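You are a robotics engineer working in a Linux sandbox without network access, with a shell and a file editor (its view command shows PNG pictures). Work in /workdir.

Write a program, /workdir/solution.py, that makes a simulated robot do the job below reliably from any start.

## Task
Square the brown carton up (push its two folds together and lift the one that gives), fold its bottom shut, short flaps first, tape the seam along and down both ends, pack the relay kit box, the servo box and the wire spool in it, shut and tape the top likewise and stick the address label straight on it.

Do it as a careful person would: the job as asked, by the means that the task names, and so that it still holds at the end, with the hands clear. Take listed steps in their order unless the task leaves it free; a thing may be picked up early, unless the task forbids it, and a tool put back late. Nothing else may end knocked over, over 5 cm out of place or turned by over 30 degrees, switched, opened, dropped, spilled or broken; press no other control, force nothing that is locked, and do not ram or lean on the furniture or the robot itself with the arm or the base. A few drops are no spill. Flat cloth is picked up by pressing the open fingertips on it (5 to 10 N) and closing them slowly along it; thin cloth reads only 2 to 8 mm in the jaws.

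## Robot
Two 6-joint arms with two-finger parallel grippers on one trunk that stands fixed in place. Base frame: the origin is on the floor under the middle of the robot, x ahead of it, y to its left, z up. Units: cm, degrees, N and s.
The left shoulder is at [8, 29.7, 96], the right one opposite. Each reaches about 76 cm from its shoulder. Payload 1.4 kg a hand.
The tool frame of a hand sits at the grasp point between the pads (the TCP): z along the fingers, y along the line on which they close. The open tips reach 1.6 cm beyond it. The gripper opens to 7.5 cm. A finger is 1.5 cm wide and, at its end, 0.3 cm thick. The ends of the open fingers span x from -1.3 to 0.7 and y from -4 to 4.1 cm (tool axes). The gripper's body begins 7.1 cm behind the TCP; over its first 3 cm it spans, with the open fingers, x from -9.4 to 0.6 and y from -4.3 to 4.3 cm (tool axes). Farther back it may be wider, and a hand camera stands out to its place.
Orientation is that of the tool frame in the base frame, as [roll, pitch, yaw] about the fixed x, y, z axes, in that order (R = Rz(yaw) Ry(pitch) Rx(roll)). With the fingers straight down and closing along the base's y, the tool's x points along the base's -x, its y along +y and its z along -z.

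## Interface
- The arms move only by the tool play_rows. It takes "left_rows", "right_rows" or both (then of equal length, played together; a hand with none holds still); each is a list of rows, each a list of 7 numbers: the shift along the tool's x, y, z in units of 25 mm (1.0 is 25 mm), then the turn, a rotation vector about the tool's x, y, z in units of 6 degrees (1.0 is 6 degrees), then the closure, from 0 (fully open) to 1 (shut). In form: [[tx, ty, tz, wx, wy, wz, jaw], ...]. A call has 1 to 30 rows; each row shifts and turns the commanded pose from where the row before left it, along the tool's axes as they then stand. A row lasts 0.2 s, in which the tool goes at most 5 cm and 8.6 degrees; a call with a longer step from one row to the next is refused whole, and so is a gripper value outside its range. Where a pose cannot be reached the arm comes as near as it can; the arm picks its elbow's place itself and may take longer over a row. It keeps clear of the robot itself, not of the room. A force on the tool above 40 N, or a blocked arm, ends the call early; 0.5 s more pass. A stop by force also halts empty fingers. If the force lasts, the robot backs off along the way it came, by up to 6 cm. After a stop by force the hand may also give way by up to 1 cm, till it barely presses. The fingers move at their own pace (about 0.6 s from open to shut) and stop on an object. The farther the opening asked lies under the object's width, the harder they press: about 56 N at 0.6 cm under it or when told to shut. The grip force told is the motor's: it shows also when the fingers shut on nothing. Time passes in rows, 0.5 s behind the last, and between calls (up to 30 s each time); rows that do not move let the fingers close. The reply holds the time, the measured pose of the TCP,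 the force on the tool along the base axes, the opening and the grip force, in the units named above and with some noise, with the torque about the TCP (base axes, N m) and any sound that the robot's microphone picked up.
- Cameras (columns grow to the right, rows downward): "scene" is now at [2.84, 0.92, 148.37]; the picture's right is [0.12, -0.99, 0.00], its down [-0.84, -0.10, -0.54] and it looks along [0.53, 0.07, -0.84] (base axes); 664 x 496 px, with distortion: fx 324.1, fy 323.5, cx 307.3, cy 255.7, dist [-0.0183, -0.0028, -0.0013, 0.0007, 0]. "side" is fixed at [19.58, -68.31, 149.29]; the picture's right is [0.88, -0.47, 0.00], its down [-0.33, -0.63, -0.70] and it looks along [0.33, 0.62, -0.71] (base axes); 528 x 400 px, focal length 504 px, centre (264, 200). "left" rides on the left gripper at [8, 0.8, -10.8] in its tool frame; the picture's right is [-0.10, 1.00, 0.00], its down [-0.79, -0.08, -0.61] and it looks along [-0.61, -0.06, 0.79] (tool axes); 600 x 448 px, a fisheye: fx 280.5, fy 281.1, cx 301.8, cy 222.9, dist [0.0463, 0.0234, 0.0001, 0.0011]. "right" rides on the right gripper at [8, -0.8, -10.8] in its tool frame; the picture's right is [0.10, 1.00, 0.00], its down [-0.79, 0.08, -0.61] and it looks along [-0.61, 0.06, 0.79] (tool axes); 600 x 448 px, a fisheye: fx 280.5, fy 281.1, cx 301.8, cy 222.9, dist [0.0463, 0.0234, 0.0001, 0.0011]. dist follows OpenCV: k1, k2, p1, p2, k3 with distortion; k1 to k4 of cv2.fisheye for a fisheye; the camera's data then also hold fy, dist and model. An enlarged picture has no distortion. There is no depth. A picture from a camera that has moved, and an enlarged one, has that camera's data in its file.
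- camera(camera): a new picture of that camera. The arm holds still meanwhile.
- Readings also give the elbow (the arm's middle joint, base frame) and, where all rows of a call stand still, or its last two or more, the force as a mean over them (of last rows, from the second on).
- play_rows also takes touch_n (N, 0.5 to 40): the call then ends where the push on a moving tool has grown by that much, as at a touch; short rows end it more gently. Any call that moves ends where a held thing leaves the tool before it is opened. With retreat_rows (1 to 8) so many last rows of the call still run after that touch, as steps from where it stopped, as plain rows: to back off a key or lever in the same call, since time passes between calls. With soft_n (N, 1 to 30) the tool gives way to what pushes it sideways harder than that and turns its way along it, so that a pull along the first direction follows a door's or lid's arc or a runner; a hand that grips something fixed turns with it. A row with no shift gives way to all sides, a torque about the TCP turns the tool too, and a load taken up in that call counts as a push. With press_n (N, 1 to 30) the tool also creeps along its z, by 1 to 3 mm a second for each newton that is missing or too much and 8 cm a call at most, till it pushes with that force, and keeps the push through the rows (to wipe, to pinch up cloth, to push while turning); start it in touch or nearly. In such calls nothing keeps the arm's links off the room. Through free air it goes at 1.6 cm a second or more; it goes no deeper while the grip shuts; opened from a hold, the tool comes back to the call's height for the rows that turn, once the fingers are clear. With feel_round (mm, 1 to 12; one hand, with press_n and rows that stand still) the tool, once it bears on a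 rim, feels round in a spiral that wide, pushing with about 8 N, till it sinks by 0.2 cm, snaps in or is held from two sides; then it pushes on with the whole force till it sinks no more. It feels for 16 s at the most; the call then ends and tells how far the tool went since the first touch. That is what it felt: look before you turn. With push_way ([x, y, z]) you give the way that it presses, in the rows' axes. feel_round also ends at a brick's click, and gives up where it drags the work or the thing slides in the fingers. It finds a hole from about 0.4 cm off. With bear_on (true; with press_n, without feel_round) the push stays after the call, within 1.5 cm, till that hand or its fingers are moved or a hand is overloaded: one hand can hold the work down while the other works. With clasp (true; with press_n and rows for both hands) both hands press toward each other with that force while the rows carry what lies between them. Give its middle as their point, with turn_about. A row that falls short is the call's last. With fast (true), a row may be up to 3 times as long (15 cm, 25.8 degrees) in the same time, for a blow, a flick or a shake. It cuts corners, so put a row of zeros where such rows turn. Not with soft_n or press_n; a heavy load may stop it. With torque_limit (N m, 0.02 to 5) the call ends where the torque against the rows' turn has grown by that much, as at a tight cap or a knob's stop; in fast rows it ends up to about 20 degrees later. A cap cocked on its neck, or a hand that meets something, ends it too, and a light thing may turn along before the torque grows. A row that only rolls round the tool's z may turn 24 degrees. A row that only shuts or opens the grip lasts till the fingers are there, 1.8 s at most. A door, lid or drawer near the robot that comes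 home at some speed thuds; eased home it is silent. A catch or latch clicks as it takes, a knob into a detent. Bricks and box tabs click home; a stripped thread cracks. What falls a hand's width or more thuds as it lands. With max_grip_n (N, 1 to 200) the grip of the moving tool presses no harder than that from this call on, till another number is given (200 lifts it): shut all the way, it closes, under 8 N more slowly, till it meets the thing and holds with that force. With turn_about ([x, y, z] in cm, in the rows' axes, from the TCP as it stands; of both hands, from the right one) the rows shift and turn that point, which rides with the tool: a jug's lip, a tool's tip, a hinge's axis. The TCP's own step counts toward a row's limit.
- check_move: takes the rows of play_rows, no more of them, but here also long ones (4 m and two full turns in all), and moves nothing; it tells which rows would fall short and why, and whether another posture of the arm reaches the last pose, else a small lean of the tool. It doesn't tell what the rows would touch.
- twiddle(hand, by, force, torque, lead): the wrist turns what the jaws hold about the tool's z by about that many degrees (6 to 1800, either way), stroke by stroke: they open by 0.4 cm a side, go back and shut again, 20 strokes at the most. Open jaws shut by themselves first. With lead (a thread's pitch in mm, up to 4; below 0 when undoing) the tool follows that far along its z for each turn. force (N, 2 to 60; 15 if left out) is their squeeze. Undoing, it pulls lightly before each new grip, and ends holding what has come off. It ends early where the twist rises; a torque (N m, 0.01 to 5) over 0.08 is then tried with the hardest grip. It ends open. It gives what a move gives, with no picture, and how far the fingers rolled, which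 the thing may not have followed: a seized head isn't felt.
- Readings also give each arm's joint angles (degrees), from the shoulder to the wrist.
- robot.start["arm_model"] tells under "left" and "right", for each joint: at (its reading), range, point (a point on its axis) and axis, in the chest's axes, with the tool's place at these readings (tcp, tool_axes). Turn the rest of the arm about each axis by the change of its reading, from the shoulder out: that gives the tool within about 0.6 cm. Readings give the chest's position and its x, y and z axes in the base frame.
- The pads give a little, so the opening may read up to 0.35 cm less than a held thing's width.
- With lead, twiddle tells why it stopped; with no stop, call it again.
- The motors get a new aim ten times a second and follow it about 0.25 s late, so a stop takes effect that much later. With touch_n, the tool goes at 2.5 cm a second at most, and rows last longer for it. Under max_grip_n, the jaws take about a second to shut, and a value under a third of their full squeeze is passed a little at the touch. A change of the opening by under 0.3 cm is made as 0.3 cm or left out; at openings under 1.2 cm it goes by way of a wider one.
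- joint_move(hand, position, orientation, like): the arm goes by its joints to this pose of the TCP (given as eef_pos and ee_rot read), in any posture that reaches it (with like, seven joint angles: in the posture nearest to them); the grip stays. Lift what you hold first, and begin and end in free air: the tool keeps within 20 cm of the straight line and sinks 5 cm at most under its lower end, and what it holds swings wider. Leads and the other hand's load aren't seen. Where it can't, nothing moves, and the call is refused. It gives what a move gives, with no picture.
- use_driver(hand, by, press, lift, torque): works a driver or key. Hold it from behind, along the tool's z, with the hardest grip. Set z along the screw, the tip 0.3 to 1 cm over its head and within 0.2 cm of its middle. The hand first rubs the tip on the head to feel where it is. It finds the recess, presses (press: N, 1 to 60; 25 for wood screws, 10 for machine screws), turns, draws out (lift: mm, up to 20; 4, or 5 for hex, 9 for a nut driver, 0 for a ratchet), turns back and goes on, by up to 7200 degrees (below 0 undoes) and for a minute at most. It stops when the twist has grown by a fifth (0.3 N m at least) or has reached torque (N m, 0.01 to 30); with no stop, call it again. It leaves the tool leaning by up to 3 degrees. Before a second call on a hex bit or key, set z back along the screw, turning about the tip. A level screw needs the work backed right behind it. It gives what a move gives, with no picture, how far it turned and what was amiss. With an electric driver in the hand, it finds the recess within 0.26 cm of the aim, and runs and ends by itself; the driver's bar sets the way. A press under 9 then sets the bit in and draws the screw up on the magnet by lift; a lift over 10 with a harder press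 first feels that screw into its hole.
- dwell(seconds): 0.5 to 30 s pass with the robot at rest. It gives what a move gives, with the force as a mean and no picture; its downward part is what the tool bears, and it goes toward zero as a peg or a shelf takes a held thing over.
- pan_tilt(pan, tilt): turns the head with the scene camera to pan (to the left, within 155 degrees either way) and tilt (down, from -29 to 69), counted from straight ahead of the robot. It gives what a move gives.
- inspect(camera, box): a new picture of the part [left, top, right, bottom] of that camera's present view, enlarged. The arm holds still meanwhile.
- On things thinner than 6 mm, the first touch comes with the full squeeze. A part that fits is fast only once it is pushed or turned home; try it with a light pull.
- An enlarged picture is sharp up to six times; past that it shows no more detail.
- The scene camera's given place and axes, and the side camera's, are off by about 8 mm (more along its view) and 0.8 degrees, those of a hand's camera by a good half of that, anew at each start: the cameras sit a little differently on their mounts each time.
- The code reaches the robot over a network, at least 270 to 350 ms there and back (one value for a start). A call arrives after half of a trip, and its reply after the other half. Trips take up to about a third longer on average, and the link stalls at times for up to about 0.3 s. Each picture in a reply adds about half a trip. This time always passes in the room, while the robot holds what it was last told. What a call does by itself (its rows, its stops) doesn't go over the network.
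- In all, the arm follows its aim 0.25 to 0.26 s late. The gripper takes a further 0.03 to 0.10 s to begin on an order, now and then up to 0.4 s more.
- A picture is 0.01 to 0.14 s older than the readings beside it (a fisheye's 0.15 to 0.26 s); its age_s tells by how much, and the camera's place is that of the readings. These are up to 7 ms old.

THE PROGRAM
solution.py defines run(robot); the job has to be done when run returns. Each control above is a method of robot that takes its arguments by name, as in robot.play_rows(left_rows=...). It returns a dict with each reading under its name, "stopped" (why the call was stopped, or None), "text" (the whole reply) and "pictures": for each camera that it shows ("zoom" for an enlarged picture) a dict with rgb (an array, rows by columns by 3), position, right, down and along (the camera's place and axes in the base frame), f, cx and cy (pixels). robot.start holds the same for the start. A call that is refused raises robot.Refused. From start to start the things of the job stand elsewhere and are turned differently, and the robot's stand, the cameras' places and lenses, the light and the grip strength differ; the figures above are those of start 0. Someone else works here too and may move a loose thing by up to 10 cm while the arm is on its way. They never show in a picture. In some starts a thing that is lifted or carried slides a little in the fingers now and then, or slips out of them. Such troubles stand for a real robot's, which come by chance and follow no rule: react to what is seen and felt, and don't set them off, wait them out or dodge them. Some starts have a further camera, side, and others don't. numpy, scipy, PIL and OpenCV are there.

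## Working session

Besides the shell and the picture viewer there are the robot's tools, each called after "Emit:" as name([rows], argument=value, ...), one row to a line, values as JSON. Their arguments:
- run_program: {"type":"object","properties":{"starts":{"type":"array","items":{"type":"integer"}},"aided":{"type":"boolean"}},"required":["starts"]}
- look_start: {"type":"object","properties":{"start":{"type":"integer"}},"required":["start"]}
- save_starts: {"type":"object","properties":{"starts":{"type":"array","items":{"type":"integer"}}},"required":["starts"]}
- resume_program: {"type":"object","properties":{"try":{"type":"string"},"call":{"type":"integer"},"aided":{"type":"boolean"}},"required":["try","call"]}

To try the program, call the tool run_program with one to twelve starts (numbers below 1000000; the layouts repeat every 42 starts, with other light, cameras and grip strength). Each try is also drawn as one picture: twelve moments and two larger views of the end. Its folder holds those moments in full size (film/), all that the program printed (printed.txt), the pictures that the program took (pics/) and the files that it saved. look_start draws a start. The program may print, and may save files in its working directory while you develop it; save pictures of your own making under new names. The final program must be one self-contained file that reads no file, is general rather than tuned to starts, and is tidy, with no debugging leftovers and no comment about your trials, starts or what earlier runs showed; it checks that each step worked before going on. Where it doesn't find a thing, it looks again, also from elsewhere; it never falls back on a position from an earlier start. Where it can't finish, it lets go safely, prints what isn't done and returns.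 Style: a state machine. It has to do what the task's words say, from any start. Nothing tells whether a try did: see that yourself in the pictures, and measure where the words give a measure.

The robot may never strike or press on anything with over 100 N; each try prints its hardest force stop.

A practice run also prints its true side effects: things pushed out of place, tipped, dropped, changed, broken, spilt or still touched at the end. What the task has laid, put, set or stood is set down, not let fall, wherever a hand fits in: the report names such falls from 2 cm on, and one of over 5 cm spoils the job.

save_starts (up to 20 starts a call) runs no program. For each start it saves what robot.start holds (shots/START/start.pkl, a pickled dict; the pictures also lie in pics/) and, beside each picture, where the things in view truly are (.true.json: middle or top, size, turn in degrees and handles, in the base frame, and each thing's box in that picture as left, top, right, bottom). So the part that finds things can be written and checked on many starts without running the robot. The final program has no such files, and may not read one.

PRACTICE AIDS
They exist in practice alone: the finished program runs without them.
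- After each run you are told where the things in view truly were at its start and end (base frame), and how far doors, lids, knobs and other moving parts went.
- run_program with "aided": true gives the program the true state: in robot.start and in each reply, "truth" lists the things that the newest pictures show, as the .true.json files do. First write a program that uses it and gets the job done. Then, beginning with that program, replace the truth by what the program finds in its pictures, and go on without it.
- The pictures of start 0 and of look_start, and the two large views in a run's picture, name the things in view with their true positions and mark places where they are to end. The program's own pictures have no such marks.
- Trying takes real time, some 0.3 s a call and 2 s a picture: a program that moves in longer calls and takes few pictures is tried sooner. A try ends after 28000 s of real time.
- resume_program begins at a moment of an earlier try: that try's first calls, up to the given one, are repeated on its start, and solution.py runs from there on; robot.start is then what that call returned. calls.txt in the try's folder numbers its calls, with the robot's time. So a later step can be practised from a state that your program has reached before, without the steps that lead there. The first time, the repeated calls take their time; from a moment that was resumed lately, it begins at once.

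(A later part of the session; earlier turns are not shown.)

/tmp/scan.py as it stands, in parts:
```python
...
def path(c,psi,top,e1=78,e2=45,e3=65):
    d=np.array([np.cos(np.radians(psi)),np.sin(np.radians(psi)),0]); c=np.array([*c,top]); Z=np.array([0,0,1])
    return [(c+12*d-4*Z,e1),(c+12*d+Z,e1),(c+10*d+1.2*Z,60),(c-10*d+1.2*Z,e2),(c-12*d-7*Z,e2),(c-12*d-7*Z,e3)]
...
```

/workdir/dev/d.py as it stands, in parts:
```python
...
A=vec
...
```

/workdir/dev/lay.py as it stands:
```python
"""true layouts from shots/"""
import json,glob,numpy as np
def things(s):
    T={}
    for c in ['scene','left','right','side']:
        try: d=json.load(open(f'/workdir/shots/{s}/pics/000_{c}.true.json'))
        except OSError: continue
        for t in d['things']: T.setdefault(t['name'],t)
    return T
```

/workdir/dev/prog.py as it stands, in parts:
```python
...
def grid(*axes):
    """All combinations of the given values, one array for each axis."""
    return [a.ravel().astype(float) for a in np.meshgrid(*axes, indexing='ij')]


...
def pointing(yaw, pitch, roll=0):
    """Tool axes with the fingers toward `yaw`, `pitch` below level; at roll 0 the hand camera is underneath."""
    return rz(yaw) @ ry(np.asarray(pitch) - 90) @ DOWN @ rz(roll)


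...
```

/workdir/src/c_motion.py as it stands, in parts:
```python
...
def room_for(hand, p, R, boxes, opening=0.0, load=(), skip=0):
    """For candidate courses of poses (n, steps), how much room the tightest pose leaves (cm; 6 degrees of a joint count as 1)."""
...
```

View /workdir/view/m.png

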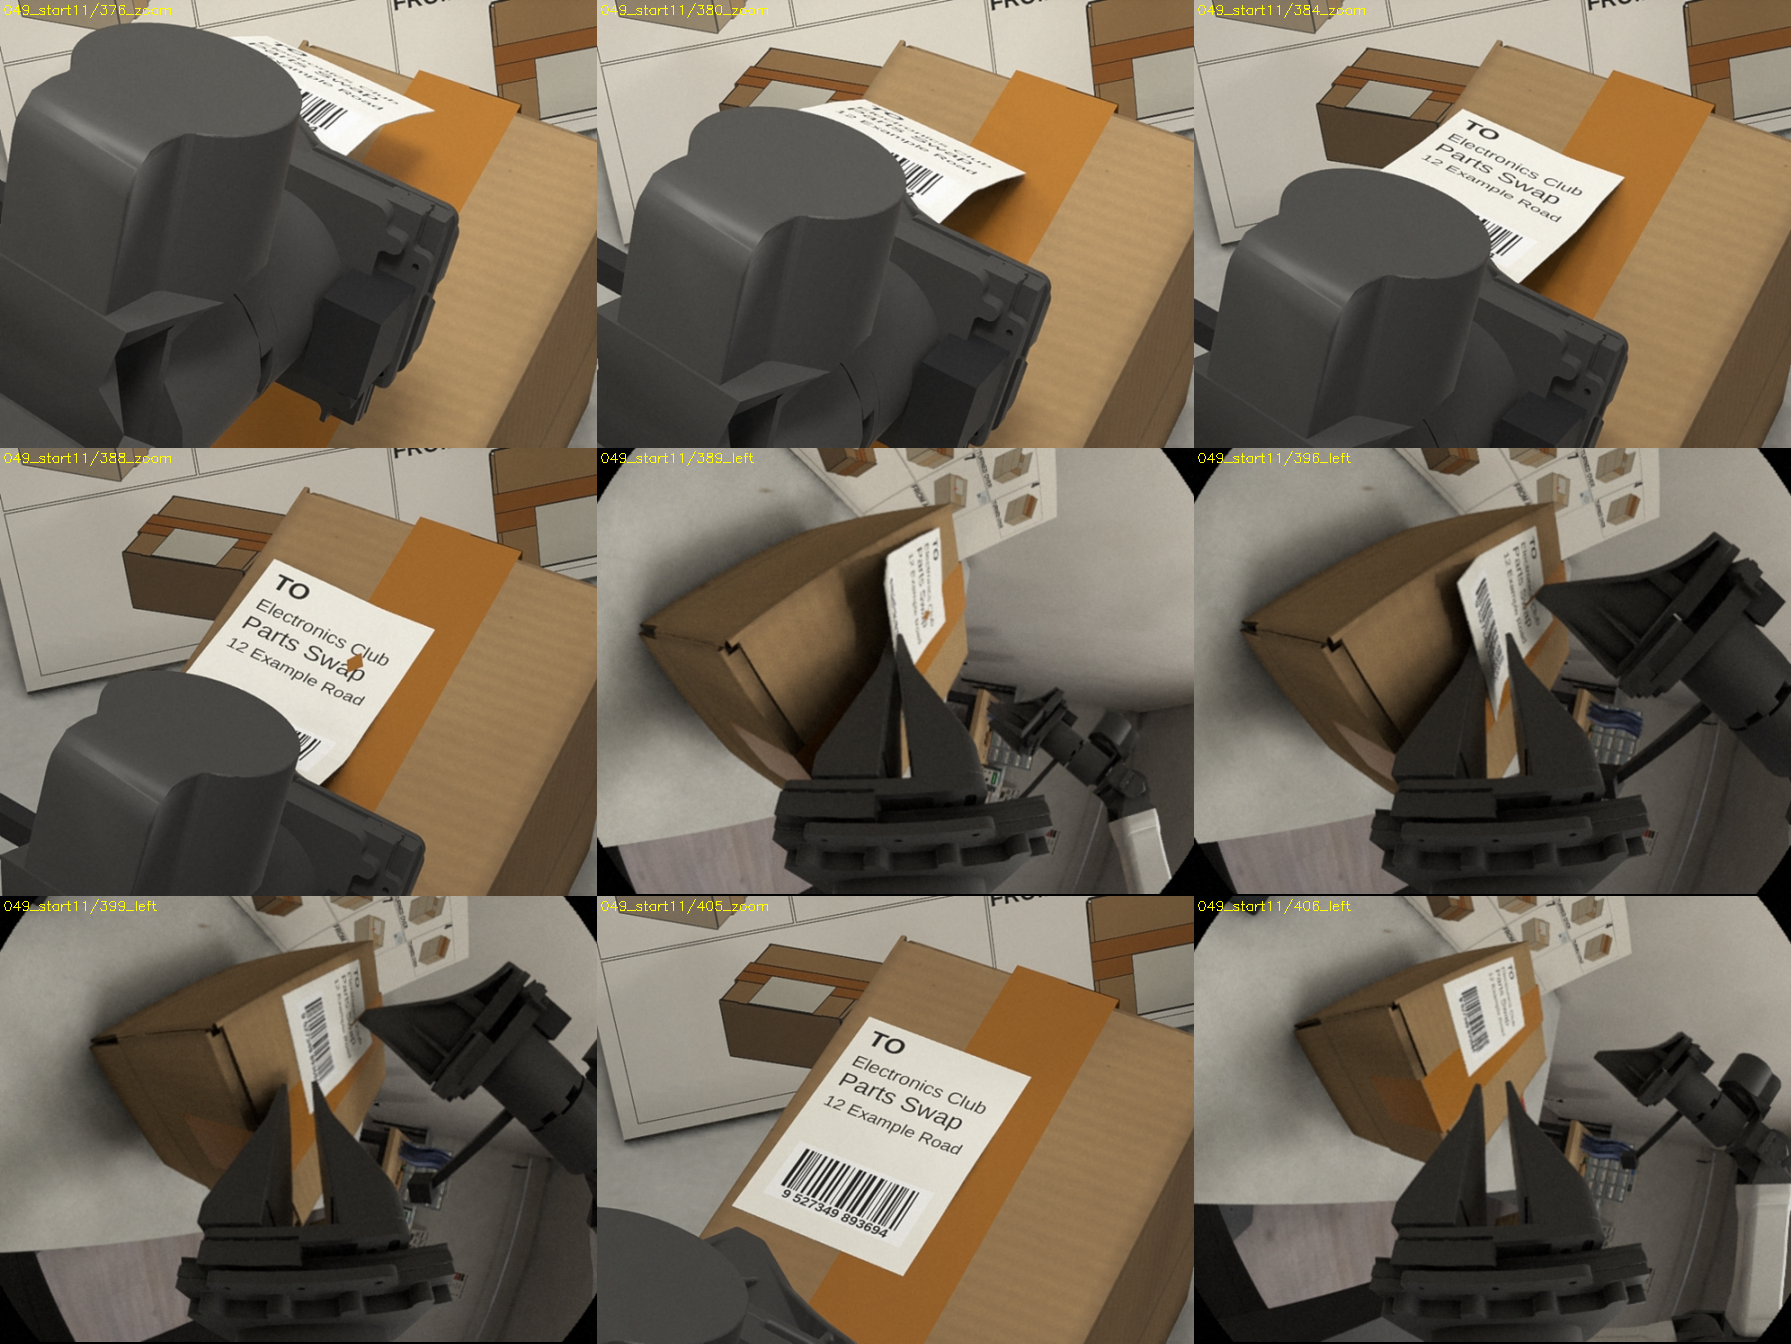

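```bash
cd /workdir
cat > /tmp/f.py <<'E'
import sys; sys.path.insert(0,'/workdir/dev')
from ex import *
from lay import things
print({(n,tuple(t['size'])) for s in range(42) for n,t in things(s).items() if 'size' in t and 'flap' not in n})
tab=[Box([50,0,64],[90,90,10])]
def best(h,c,phi,half,Th):
    s=SIGN[h]; tau,al,ro=grid(range(20,66,15),range(0,360,20),range(-180,180,20))
    R0=ry(al)@pointing(-s*90,tau,ro); th=np.linspace(0,Th,7); R=rz(phi)@ry(th)[None]@R0[:,None]
    p=A(*c,90)+rz(phi)@A(0,s*half,0)-R@TIP
    r=room_for(h,p,R,tab); i=r.argmax(); return '%s %.1f(%d,%d,%d)'%(h[0],r[i],tau[i],al[i],ro[i])
for Th in (80,-80,160,-160):
  for c in ((46,-12),(42,-4)):
    for phi in (-45,-30,-15,0,15):
        print(Th,c,phi,*[best(h,c,phi,7.8,Th) for h in HANDS]) if Th>0 else 0
E
python3 /tmp/f.py
```

```text
{('servo box', (6.4, 4.6, 3.4)), ('address label', (7.6, 11.4, 0.0)), ('red tape gun', (30.7, 12.5, 5.8)), ('label feeder', (12.0, 11.8, 7.5)), ('wire spool', (5.2, 5.2, 3.2)), ('brown carton', (21.0, 10.1, 0.4)), ('leaflet', (42.0, 19.3, 26.5)), ('relay kit box', (8.2, 5.2, 3.0)), ('brown carton inside', (19.8, 13.8))}
80 (46, -12) -45 l -1.3(65,260,20) r 5.6(65,300,60)
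80 (46, -12) -30 l 0.6(35,260,160) r 3.8(65,300,-20)
80 (46, -12) -15 l 3.0(35,280,-180) r 4.3(35,300,160)
80 (46, -12) 0 l 4.5(35,300,20) r 3.1(50,280,100)
80 (46, -12) 15 l 6.8(50,300,-100) r 2.0(65,280,-160)
80 (42, -4) -45 l -1.6(50,260,-180) r 6.1(65,320,-60)
80 (42, -4) -30 l 1.3(65,280,160) r 5.5(65,300,0)
80 (42, -4) -15 l 4.0(35,280,-120) r 3.4(65,300,120)
80 (42, -4) 0 l 4.1(35,300,-20) r 4.0(35,300,-180)
80 (42, -4) 15 l 4.9(50,300,-40) r 2.8(50,280,160)
160 (46, -12) -45 l -11.0(65,200,20) r -0.4(35,280,100)
160 (46, -12) -30 l -5.2(65,200,160) r -0.7(20,280,120)
160 (46, -12) -15 l -3.0(20,220,160) r -2.6(20,260,140)
160 (46, -12) 0 l 0.4(20,260,-80) r -5.4(20,260,-180)
160 (46, -12) 15 l 1.4(20,280,-40) r -8.8(50,240,-140)
160 (42, -4) -45 l -7.0(65,200,140) r 0.8(35,280,40)
160 (42, -4) -30 l -7.6(35,200,140) r -0.2(35,280,100)
160 (42, -4) -15 l -4.7(20,240,160) r -0.3(20,280,140)
160 (42, -4) 0 l -1.1(20,260,-140) r -2.2(20,260,140)
160 (42, -4) 15 l 0.1(20,280,-60) r -6.7(20,260,-160)
```

```bash
cd /workdir; cat runs/018_start11/solution.py runs/019_start11/solution.py runs/020_start11/solution.py runs/028_start11/solution.py | cut -c1-220; cat runs/020_start11/printed.txt | cut -c1-170 | head -30
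```

```text
import sys; sys.path.insert(0,'/workdir/dev')
from lib0 import *
from coll import *
H=(('left',-1),('right',1))
TIP=np.array([0,0,1.6])
def face(d,tip,tilt,lean=30):
    R=mat([d*tilt,0,0])@mat([0,-lean,0])@frame([0,0,-1],[-1,0,0]); return np.array(tip)-R@TIP,R
def run(robot):
    b=Bot(robot); V=variant()
    robot.pan_tilt(pan=-15,tilt=58)
    tilt={'left':33,'right':{0:8,1:20}[V]}
    tip={'left':np.array([44.,3.3,76.]),'right':np.array([44.,-35.2,76.])}
    def tp(h): return b.pose(h)[0]+b.pose(h)[1]@TIP
    b.play(*[b.line(h,*face(d,tip[h]+[0,0,8],tilt[h]),4,8) for h,d in H],1,1)
    b.play(*[b.line(h,*face(d,tip[h],tilt[h]),1.5) for h,d in H])
    z0={}
    for h,d in H:
        touch(b,h,[0,0,-1],3,10); z0[h]=tp(h)[2]
    print(z0); tip['left']=tp('left'); dz=.55
    for y in (-35,-34,-33,-32,-31.3):
        tip['right'][1:]=y,z0['right']+dz
        b.go('right',*face(1,tip['right'],tilt['right']),n=2); print(tp('left'),tp('right'),dq(b,'right'))
        dz+=.6*(z0['right']+.3-tp('right')[2])
    tip['right'][1]=tp('right')[1]
    def step(F,lift,n=3):
        b.play(*[b.line(h,*ff(h,*face(d,tip[h]+[0,0,lift*(d>0)],tilt[h]),[0,d*F*(1 if d>0 else .7),-3*(d<0)]),n=n) for h,d in H])
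        T=[tp(h) for h,d in H]
        tr(b,'F%d %s %s gap %.2f F %s %s'%(F,T[0]-[0,0,z0['left']],T[1]-[0,0,z0['right']],T[0][1]-T[1][1],b.r['left_force'],b.r['right_force']))
        return b.r['stopped'] or T[0][1]-T[1][1]<32
    for s in [(6,0),(6,.8),(12,.8),(17,.8),(22,.8),(27,.8),(32,.8),(37,.8)]:
        if step(*s): break
if __name__=='__main__':
    print(clear('left',*face(-1,[44,3.3,74],33),0,ENV11))
    for t in (8,20): print(clear('right',*face(1,[44,-35.2,74],t),0,ENV11))
import sys; sys.path.insert(0,'/workdir/dev')
from lib0 import *
from coll import *
H=(('left',-1),('right',1))
TIP=np.array([0,0,1.6])
def face(d,tip,tilt,lean=30):
    R=mat([d*tilt,0,0])@mat([0,-lean,0])@frame([0,0,-1],[-1,0,0]); return np.array(tip)-R@TIP,R
def run(robot):
    b=Bot(robot); print(key(b.r))
    def tp(h): return b.pose(h)[0]+b.pose(h)[1]@TIP
    L=np.array([43.85,3.42,75.11]); C0=np.array([43.75,-32.24,74.6])
    b.cmd['left']=ff('left',*face(-1,L,33),[0,-32*.7,-3]); b.cmd['right']=ff('right',*face(1,C0+[0,0,.8],8),[0,32,0])
    def arc(t): return C0+15.2*np.array([0,1-np.cos(np.radians(t)),np.sin(np.radians(t))-.035])
    for t,F in ((6,14),(15,10),(30,7),(45,6),(60,5),(75,4),(90,3),(100,2),(110,2)):
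        b.play(b.line('left',*ff('left',*face(-1,L,33),[0,-F*.7,-3]),n=4),b.line('right',*ff('right',*face(1,arc(t),8),[0,F,0]),n=4))
        tr(b,'%d %s %s F %s %s'%(t,tp('left'),tp('right')-arc(t),b.r['left_force'],b.r['right_force']))
    for t in (95,85,75,60,45):
        b.go('right',*face(1,arc(t)+[0,-.5,0],8),n=3); tr(b,'back %d'%t)
    robot.dwell(seconds=10); tr(b,'later')
import sys; sys.path.insert(0,'/workdir/dev')
from lib0 import *
from coll import *
TIP=np.array([0,0,1.6])
def face(d,tip,tilt,lean=30):
    R=mat([d*tilt,0,0])@mat([0,-lean,0])@frame([0,0,-1],[-1,0,0]); return np.array(tip)-R@TIP,R
def aim(tip,yaw,pitch,roll=0):
    R=mat([0,0,yaw])@mat([0,pitch-90,0])@frame([0,0,-1],[1,0,0])@mat([0,0,roll]); return np.array(tip)-R@TIP,R
def aim(tip,yaw,pitch,roll=0):
    R=mat([0,0,yaw])@mat([0,pitch-90,0])@frame([0,0,-1],[-1,0,0])@mat([0,0,180+roll]); return np.array(tip)-R@TIP,R
def aim(tip,yaw,pitch,roll=0):
    R=mat([0,0,yaw])@mat([0,pitch-90,0])@RPY([180,0,180])@mat([0,0,roll]); return np.array(tip)-R@TIP,R
def run(robot):
    b=Bot(robot)
    def tp(h): return b.pose(h)[0]+b.pose(h)[1]@TIP
    rel(b,'left',[0,1,3]); b.go('left',*aim([27,4,82],-30,45,90))
    b.go('left',*aim([30,-5,78],-30,45,90)); b.go('left',*aim([35,-6.5,76],-30,45,90))
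    touch(b,'left',[0,0,-1],3,8); b.show('pin',['left'])
    b.go('right',*face(1,[36,-34,88],8,20))
    rel(b,'left',[-8,-6,0],step=1); T=tr(b,'dragged')
    rel(b,'left',[0,0,-.6]); b.show('pin',['left'])
    c=T['brown carton']['centre']; B=np.array([c[0],c[1]-10.5,74.3])
    def arc(t): return B+15.5*np.array([0,-np.cos(np.radians(t)),np.sin(np.radians(t))])+[0,0,-1.2]
    b.go('right',*face(1,arc(60)+[0,-2,0],8,20))
    for t in (70,90,105,120):
        b.go('right',*face(1,arc(t),8,20),step=1); tr(b,'%d %s'%(t,b.r['right_force']))
    for t in (135,150,160):
        b.go('right',*face(1,B+14*np.array([0,-np.cos(np.radians(t)),np.sin(np.radians(t))])+[0,-.4,0],8,20),step=1); tr(b,'%d %s'%(t,b.r['right_force']))
        if b.r['stopped']: break
    b.go('right',*face(1,arc(60)+[0,-2,3],8,20),step=1.5); tr(b,'free')
if __name__=='__main__':
    print(aim([0,0,0],0,45)[1],RPY([180,0,180]))
    for p in ([27,4,82],[35,-6.5,74.4],[27,-12.5,74.4]): print(clear('left',*aim(p,-30,45,90),0,ENV11),clear('left',*aim(p,-30,45,-90),0,ENV11))
import sys; sys.path.insert(0,'/workdir/dev')
from d import *
def C(h,c,phi,half,t,side=45,p0=35,roll=-45):
    s=SIGN[h]; return tip_at(A(*c)+rz(phi)@Y*s*half,rz(phi)@ry(p0+t)@pointing(-s*side,0,s*roll))
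def run(robot):
    b=Dev(robot); b.jaw={h:1. for h in HANDS}
    c,a,d=b.truth('start'); phi=heading(d)-90
    def both(*S,**k): b.follow([{h:C(h,*s) for h in HANDS} for s in S],**k)
    def W(): return round(np.linalg.norm(b.point('left')-b.point('right')),2)
    for h in HANDS: t=time.time(); b.travel(h,C(h,c+[0,0,3],phi,14,0)); print(time.time()-t)
    both((c+[0,0,.3],phi,12,0)); b.truth('near')
    both((c+[0,0,.3],phi,9.3,0),step=.5); b.truth('sq %s'%W()); b.show('sq')
    c1=A(43,-12,90.5)
    both((c1,-8,9.3,0),step=1.5); b.truth('lift %s'%W()); b.show('lift')
    for t in (25,50,75):
        both((c1,-8,9.3,t-12),(c1,-8,9.3,t),step=1.5); b.truth('rot%d %s'%(t,W()))
    both((A(43,-12,86.5),-8,9.3,75),step=1); b.truth('down'); b.show('down')
    both((A(43,-12,86.5),-8,13,75),step=1); b.truth('free')
    both((A(40,-12,96),-8,16,55)); b.truth('free')
NO SAVED STATE
pin l t=73.5 [31.1   3.63 77.54] err [-2.92  9.56  3.41] [-3.5  5.   5. ] F [1.1, 2.0, 3.5] w 0.0
dragged lbf:1.0 lw:60.0 rw:60.0 C [45.2, -6.7, 74.2] yaw -93.0 tilt 0
pin l t=78.9 [27.72  0.3  77.93] err [ 1.7  12.23  4.4 ] [-4.1  5.1  4.1] F [-0.5, 4.8, 2.9] w 0.0
70 [-1.5, -1.9, -3.6] rw:61.9 lbf:1.0 lw:61.9 C [45.3, -4.5, 74.2] yaw -93.0 tilt 0
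90 [-6.8, -3.0, -0.7] rw:80.6 lbf:0.9 lw:80.6 ltf:0.5 C [45.2, -3.9, 74.2] yaw -93.0 tilt 0
105 [-7.0, -5.5, -0.7] rw:95.9 lbf:0.9 lw:95.9 ltf:2.6 C [44.9, -4.3, 74.2] yaw -96.0 tilt 0
120 [-7.5, -6.6, 1.2] rw:123.7 fbf:0.4 lbf:0.9 lw:123.7 ltf:3.6 C [43.6, -6.4, 74.7] yaw -100.0 tilt 3
135 [-8.6, -9.6, 16.1] rw:135.0 fbf:0.6 btf:-2.1 lbf:0.9 lw:135.0 ltf:5.2 C [42.4, -6.5, 75.0] yaw -105.0 tilt 5
STOP stopped in row 4 (right hand): the force on the tool passed its limit at 47 N (the reading
150 [-1.1, -0.8, 14.0] rw:135.0 fbf:0.6 btf:-4.9 lbf:0.9 lw:135.0 ltf:9.0 C [42.4, -6.5, 74.9] yaw -105.0 tilt 4
free fbf:0.6 lbf:0.9 rw:88.2 lw:88.2 btf:-1.2 ltf:1.2 C [42.5, -8.0, 74.2] yaw -105.0 tilt 0
```

```bash
cd /workdir; cat > /tmp/f.py <<'E'
import sys; sys.path.insert(0,'/workdir/dev')
from ex import *
tab=[Box([50,0,64],[90,90,10])]
def best(h,c0,c1,p0,p1,half,Th,z0=85.5,z1=83):
    s=SIGN[h]; tau,al,ro=grid(range(20,66,15),range(0,360,20),range(-180,180,20))
    R0=ry(al)@pointing(-s*90,tau,ro); t=np.linspace(0,1,6); F=rz(p0+(p1-p0)*t); R=(F@ry(Th*t))[None]@R0[:,None]
    C=np.c_[A(*c0)+(A(*c1)-c0)*t[:,None],z0+(z1-z0)*t+4*np.sin(np.pi*t)]
    p=C+F@A(0,s*half,0)-R@TIP
    r=room_for(h,p,R,tab); i=r.argmax(); return '%s %.1f(%d,%d,%d)'%(h[0],r[i],tau[i],al[i],ro[i])
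for c in ((47,-14),(42,-6)):
  for name,p0,half in (('short',47,10.8),('long',-43,7.8)):
    for Th in (0,80,-80):
        for p1 in (-10,10):
            print(c,name,Th,p1,*[best(h,c,(44,-8),p0,p1,half,Th) for h in HANDS])
E
python3 /tmp/f.py
```

```text
(47, -14) short 0 -10 l 8.7(65,340,-60) r 4.7(65,320,60)
(47, -14) short 0 10 l 8.7(65,340,-60) r 4.7(65,320,60)
(47, -14) short 80 -10 l 3.1(35,300,20) r 3.3(65,300,120)
(47, -14) short 80 10 l 4.7(35,300,0) r 0.6(65,280,40)
(47, -14) short -80 -10 l 7.5(50,40,-20) r -5.3(65,0,0)
(47, -14) short -80 10 l 7.1(65,40,20) r -4.1(65,0,0)
(47, -14) long 0 -10 l 7.2(65,300,-120) r 8.2(65,340,40)
(47, -14) long 0 10 l 7.1(65,300,-20) r 8.2(65,340,40)
(47, -14) long 80 -10 l 5.5(65,280,-140) r 3.8(65,300,-20)
(47, -14) long 80 10 l 5.1(65,280,-40) r 2.1(65,280,40)
(47, -14) long -80 -10 l -4.4(50,340,140) r 4.7(50,40,120)
(47, -14) long -80 10 l -4.5(65,340,-20) r 5.5(50,20,120)
(42, -6) short 0 -10 l 7.4(65,340,0) r 5.4(65,320,80)
(42, -6) short 0 10 l 8.7(65,340,20) r 6.4(65,320,60)
(42, -6) short 80 -10 l 2.5(35,300,0) r 3.7(65,300,160)
(42, -6) short 80 10 l 3.6(50,320,40) r 2.2(65,280,20)
(42, -6) short -80 -10 l 6.9(50,40,0) r -4.0(65,0,40)
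(42, -6) short -80 10 l 6.7(65,40,20) r -2.8(65,0,-160)
(42, -6) long 0 -10 l 8.1(65,320,-40) r 8.1(65,0,0)
(42, -6) long 0 10 l 8.1(65,320,-40) r 7.8(65,340,20)
(42, -6) long 80 -10 l 4.6(65,280,-140) r 3.9(50,300,0)
(42, -6) long 80 10 l 5.0(65,300,-140) r 1.5(65,280,140)
(42, -6) long -80 -10 l -0.8(65,0,20) r 5.9(65,40,80)
(42, -6) long -80 10 l -0.8(65,0,20) r 6.1(65,40,100)
```

```bash
cd /workdir && ls -la && ls src dev tools runs
```

```text
total 52
drwxr-xr-x 10 agent agent 4096 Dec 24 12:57 .
drwxr-xr-x 22 root  root  4096 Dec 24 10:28 ..
drwxr-xr-x  4 agent agent 4096 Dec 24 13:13 dev
drwxr-xr-x  2 agent agent 4096 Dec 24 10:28 pics
drwxr-xr-x 51 agent agent 4096 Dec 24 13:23 runs
drwxr-xr-x 46 agent agent 4096 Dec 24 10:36 shots
-rw-r--r--  1 agent agent 1459 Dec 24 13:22 solution.py
drwxr-xr-x  2 agent agent 4096 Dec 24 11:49 src
drwxr-xr-x  3 agent agent 4096 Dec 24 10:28 start0
drwxr-xr-x  3 agent agent 4096 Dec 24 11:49 tools
drwxr-xr-x  2 agent agent 4096 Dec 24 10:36 view
dev:
__pycache__
coll.py
d.py
ex.py
lay.py
lib0.py
lib1.py
mock.py
prog.py
scan_clasp.py
scan_over.py
state

runs:
004_start11
005_start11
006_start11
007_start11
008_start11
009_start11
010_start11
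011_start11
012_start11
013_start11
014_start11
015_start11
016_start11
017_start11
017_start53
017_start95
018_start11
018_start53
019_start11
020_start11
021_start11
022_start11
023_start11
024_start11
025_start11
026_start11
027_start37
028_start11
029_start11
030_start11
031_start11
032_start11
033_start11
034_start11
035_start11
036_start11
037_start11
038_start11
039_start11
040_start11
041_start11
042_start11
043_start11
044_start11
045_start11
046_start11
047_start11
048_start11
049_start11

src:
a_geom.py
b_arm.py
c_motion.py

tools:
__pycache__
build.py
cam.py
kin.py
kin0.py
mont.py
summ.py
```

```bash
cd /workdir && cat src/a_geom.py src/b_arm.py
```

```text
import re

import cv2
import numpy as np
from scipy import ndimage, optimize
from scipy.spatial.transform import Rotation

X, Y, Z = np.eye(3)
LEFT, RIGHT = 'left', 'right'
HANDS = (LEFT, RIGHT)
SIGN = {LEFT: 1, RIGHT: -1}
OTHER = {LEFT: RIGHT, RIGHT: LEFT}


class Failed(Exception):
    """A step did not work."""


# ---------------------------------------------------------------- geometry (cm, degrees)

def vec(*values):
    return np.array(values, float)


def unit(v):
    return v / np.linalg.norm(v, axis=-1, keepdims=True)


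def cos(a):
    return np.cos(np.radians(a))


def sin(a):
    return np.sin(np.radians(a))


def wrap(a, period=360):
    return (a + period / 2) % period - period / 2


def heading(v):
    return float(np.degrees(np.arctan2(v[1], v[0])))


def turn(rotvec):
    return Rotation.from_rotvec(np.radians(rotvec)).as_matrix()


def rotvec(R):
    return np.degrees(Rotation.from_matrix(R).as_rotvec())


def rot(axis, angle):
    """Rotations about a coordinate axis (0, 1, 2); the angle may be an array."""
    angle = np.asarray(angle, float)
    R = np.zeros(angle.shape + (3, 3))
    i, j = (axis + 1) % 3, (axis + 2) % 3
    R[..., axis, axis] = 1
    R[..., i, i] = R[..., j, j] = cos(angle)
    R[..., j, i] = sin(angle)
    R[..., i, j] = -sin(angle)
    return R


def rx(angle):
    return rot(0, angle)


def ry(angle):
    return rot(1, angle)


def rz(angle):
    return rot(2, angle)


def grid(*axes):
    """All combinations of the given values, one array for each axis."""
    return [a.ravel().astype(float) for a in np.meshgrid(*axes, indexing='ij')]


def steps_between(a, b, step, angle):
    need = max(np.linalg.norm(b[0] - a[0]) / step, np.linalg.norm(rotvec(a[1].T @ b[1])) / angle)
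    return max(1, int(np.ceil(need - 1e-9)))


def between(a, b, count):
    """Poses from just after a up to b."""
    w = rotvec(a[1].T @ b[1])
    return [(a[0] + (b[0] - a[0]) * k / count, a[1] @ turn(w * k / count)) for k in range(1, count + 1)]


class Box:
    """An oriented box; with `corner` its upright edges are rounded."""

    def __init__(self, centre, half, R=np.eye(3), corner=0.0):
        self.centre, self.half, self.R, self.corner = np.array(centre, float), np.array(half, float), R, corner

    def distance(self, points):
        d = np.abs((points - self.centre) @ self.R) - self.half
        flat = np.hypot(np.maximum(d[..., 0] + self.corner, 0), np.maximum(d[..., 1] + self.corner, 0))
        flat += np.minimum(np.maximum(d[..., 0], d[..., 1]) + self.corner, 0) - self.corner
        return np.hypot(np.maximum(flat, 0), np.maximum(d[..., 2], 0)) + np.minimum(np.maximum(flat, d[..., 2]), 0)


def gap(balls, boxes):
    """Least distance between each set of balls (..., n, 4) and the boxes."""
    least = np.full(balls.shape[:-2], 50.0)
    for box in boxes:
        least = np.minimum(least, (box.distance(balls[..., :3]) - balls[..., 3]).min(-1))
    return least


def ball_gap(balls, others):
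    d = np.linalg.norm(balls[..., :, None, :3] - others[..., None, :, :3], axis=-1)
    return (d - balls[..., :, None, 3] - others[..., None, :, 3]).min((-1, -2))


# ---------------------------------------------------------------- the arms: kinematics and shape

LIMITS = np.array([[-148, 173], [-88, 118], [2, 175], [-88, 88], [2, 178], [-118, 118]], float)
STIFFNESS = vec(280, 280, 280, 13.5, 13.5, 13.5)        # of the joints, N m / rad
LEVERS = vec(55, 55, 45, 30, 25, 18)                    # cm that the hand sweeps per radian of a joint
TIP = vec(0, 0, 1.6)                                    # the fingertips in the tool frame
DOWN = np.diag([-1.0, 1.0, -1.0])                       # fingers down, hand camera toward the robot
PLATE = Box([0, 0, 81.5], [15.5, 45, 5.3])              # the arms stand on it
FINGER = np.array([(.4, .15, 1.4, .25), (-.3, .15, 1.4, .25), (.4, .35, 0, .4), (-1.4, .35, 0, .4),
                   (.1, .7, -2, .75), (-1.4, .7, -2, .75), (-2.8, .7, -2, .75), (-.3, 1.2, -4.2, 1.2),
                   (-2.8, 1.2, -4.2, 1.2), (-5.3, 1.2, -4.2, 1.2), (-7.8, 1.4, -5.8, 1.3)])
PALM = np.array([(x, y, -7.5, 1.5) for x in (-8, -5.5, -3, -.4) for y in (-3.1, 0, 3.1)]
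                + [(-4.2, 0, z, 2.9) for z in (-10.5, -13.5, -16.6)] + [(-7.7, 0, -9.5, 1.8)]
                + [(x, 0, -12.2, .9) for x in (0, 2, 4, 6)] + [(9, 0, -12, 1.9)])
TIP_BALLS = 8                                           # so many leading balls of a hand are its fingertips


def shoulder_base(hand):
    return vec(6, 30 * SIGN[hand], 96)


def forward(hand, q):
    """Joint points, joint axes, TCP and tool axes for joint angles (..., 6)."""
    q, s = np.asarray(q, float), SIGN[hand]
    a = [q[..., k, None] for k in range(6)]
    out = cos(a[0]) * X - s * sin(a[0]) * Y
    across = np.cross(Z, out)
    base = shoulder_base(hand) + 0 * out
    shoulder = base + 2 * out
    elbow = shoulder + 26.4 * (sin(a[1]) * out + cos(a[1]) * Z)
    fore = a[1] + a[2]
    wrist = elbow + 24.5 * (sin(fore) * out + cos(fore) * Z) + 6 * (sin(fore) * Z - cos(fore) * out)
    pitch = fore + a[3] - 90
    link, up = cos(pitch) * out - sin(pitch) * Z, sin(pitch) * out + cos(pitch) * Z
    hub = wrist + 7.4 * link
    z = sin(a[4]) * link - s * cos(a[4]) * across
    x = -cos(a[5]) * up + s * sin(a[5]) * np.cross(z, up)
    points = np.stack([base, shoulder, elbow, wrist, hub, hub], -2)
    axes = np.stack([-s * Z + 0 * out, across, across, across, s * up, -s * z], -2)
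    return points, axes, hub + 16.63 * z + 4.4 * x, np.stack([x, np.cross(z, x), z], -1)


def inverse(hand, p, R):
    """Joint angles for tool poses, and how many degrees they keep from the joints' ends."""
    s, x, z = SIGN[hand], R[..., 0], R[..., 2]
    hub = p - 4.4 * x - 16.63 * z - shoulder_base(hand)
    radius = np.hypot(hub[..., 0], hub[..., 1])
    out = hub * vec(1, 1, 0) / radius[..., None]
    pitch = np.arctan2(-z[..., 2], (z * out).sum(-1))
    side = np.arcsin(np.clip((z * np.cross(Z, out)).sum(-1), -1, 1))
    r, h = radius - 2 - 7.4 * np.cos(pitch), hub[..., 2] + 7.4 * np.sin(pitch)
    upper, fore = 26.4, np.hypot(24.5, 6)
    bend = np.arccos(np.clip((r * r + h * h - upper ** 2 - fore ** 2) / (2 * upper * fore), -1, 1))
    q2 = np.arctan2(r, h) - np.arctan2(fore * np.sin(bend), upper + fore * np.cos(bend))
    q4 = bend + np.arctan2(6, 24.5)
    x0 = -np.sin(pitch)[..., None] * out - np.cos(pitch)[..., None] * Z
    roll = np.arctan2((x * np.cross(z, x0)).sum(-1), (x * x0).sum(-1))
    q = np.degrees(np.stack([-s * np.arctan2(hub[..., 1], hub[..., 0]), q2, q4,
                             wrap(np.pi / 2 + pitch - q2 - q4, 2 * np.pi), np.pi / 2 + s * side, -s * roll], -1))
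    stretch = 8 * (upper + fore - 0.5 - np.hypot(r, h))
    return q, np.minimum(joint_room(q), stretch)


def joint_room(q):
    return np.minimum(q - LIMITS[:, 0], LIMITS[:, 1] - q).min(-1)


def hand_balls(opening, load=()):
    finger = FINGER + vec(0, opening / 2, 0, 0)
    both = np.stack([finger, finger * vec(1, -1, 1, 1)], 1).reshape(-1, 4)
    return np.vstack([both, PALM, np.reshape(load, (-1, 4))])


def arm_balls(hand, q, opening=0.0, load=()):
    """Balls (..., n, 4) that cover the hand, what it carries, and the arm."""
    points, axes, p, R = forward(hand, q)
    local = hand_balls(opening, load)
    shoulder, elbow, wrist, hub = (points[..., k, :] for k in (1, 2, 3, 4))
    across, up = axes[..., 1, :], SIGN[hand] * axes[..., 4, :]
    crook = elbow + 6 * np.cross(unit(wrist - elbow), across)
    links = [(hub + k * up, 3.2) for k in (4, 7)] + [(wrist + k * across, 3.3) for k in (-1.5, 1.5)]
    links += [((wrist + hub) / 2 + 5 * up, 3.0)]
    links += [(crook + (wrist - crook) * k, 3.7) for k in (0, .2, .4, .6, .8)]
    links += [(shoulder + (elbow - shoulder) * k, 4.3) for k in (.2, .4, .6, .8, 1)]
    centres = np.concatenate([p[..., None, :] + local[:, :3] @ np.swapaxes(R, -1, -2),
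                              np.stack([c for c, _ in links], -2)], -2)
    radii = np.r_[local[:, 3], [r for _, r in links]]
    return np.concatenate([centres, np.broadcast_to(radii[:, None], centres.shape[:-1] + (1,))], -1)


def pressing(hand, pose, force, at=TIP):
    """The pose to command so that the soft joints stand at `pose` while the point `at` pushes with `force`."""
    q = inverse(hand, *pose)[0]
    points, axes, p, R = forward(hand, q)
    torque = np.cross(axes, (p + R @ at - points) / 100) @ np.asarray(force, float)
    return forward(hand, q + np.degrees(torque / STIFFNESS))[2:]


def pointing(yaw, pitch, roll=0):
    """Tool axes with the fingers toward `yaw`, `pitch` below level; at roll 0 the hand camera is underneath."""
    return rz(yaw) @ ry(np.asarray(pitch) - 90) @ DOWN @ rz(roll)


def tip_at(point, R):
    return point - R @ TIP, R
```

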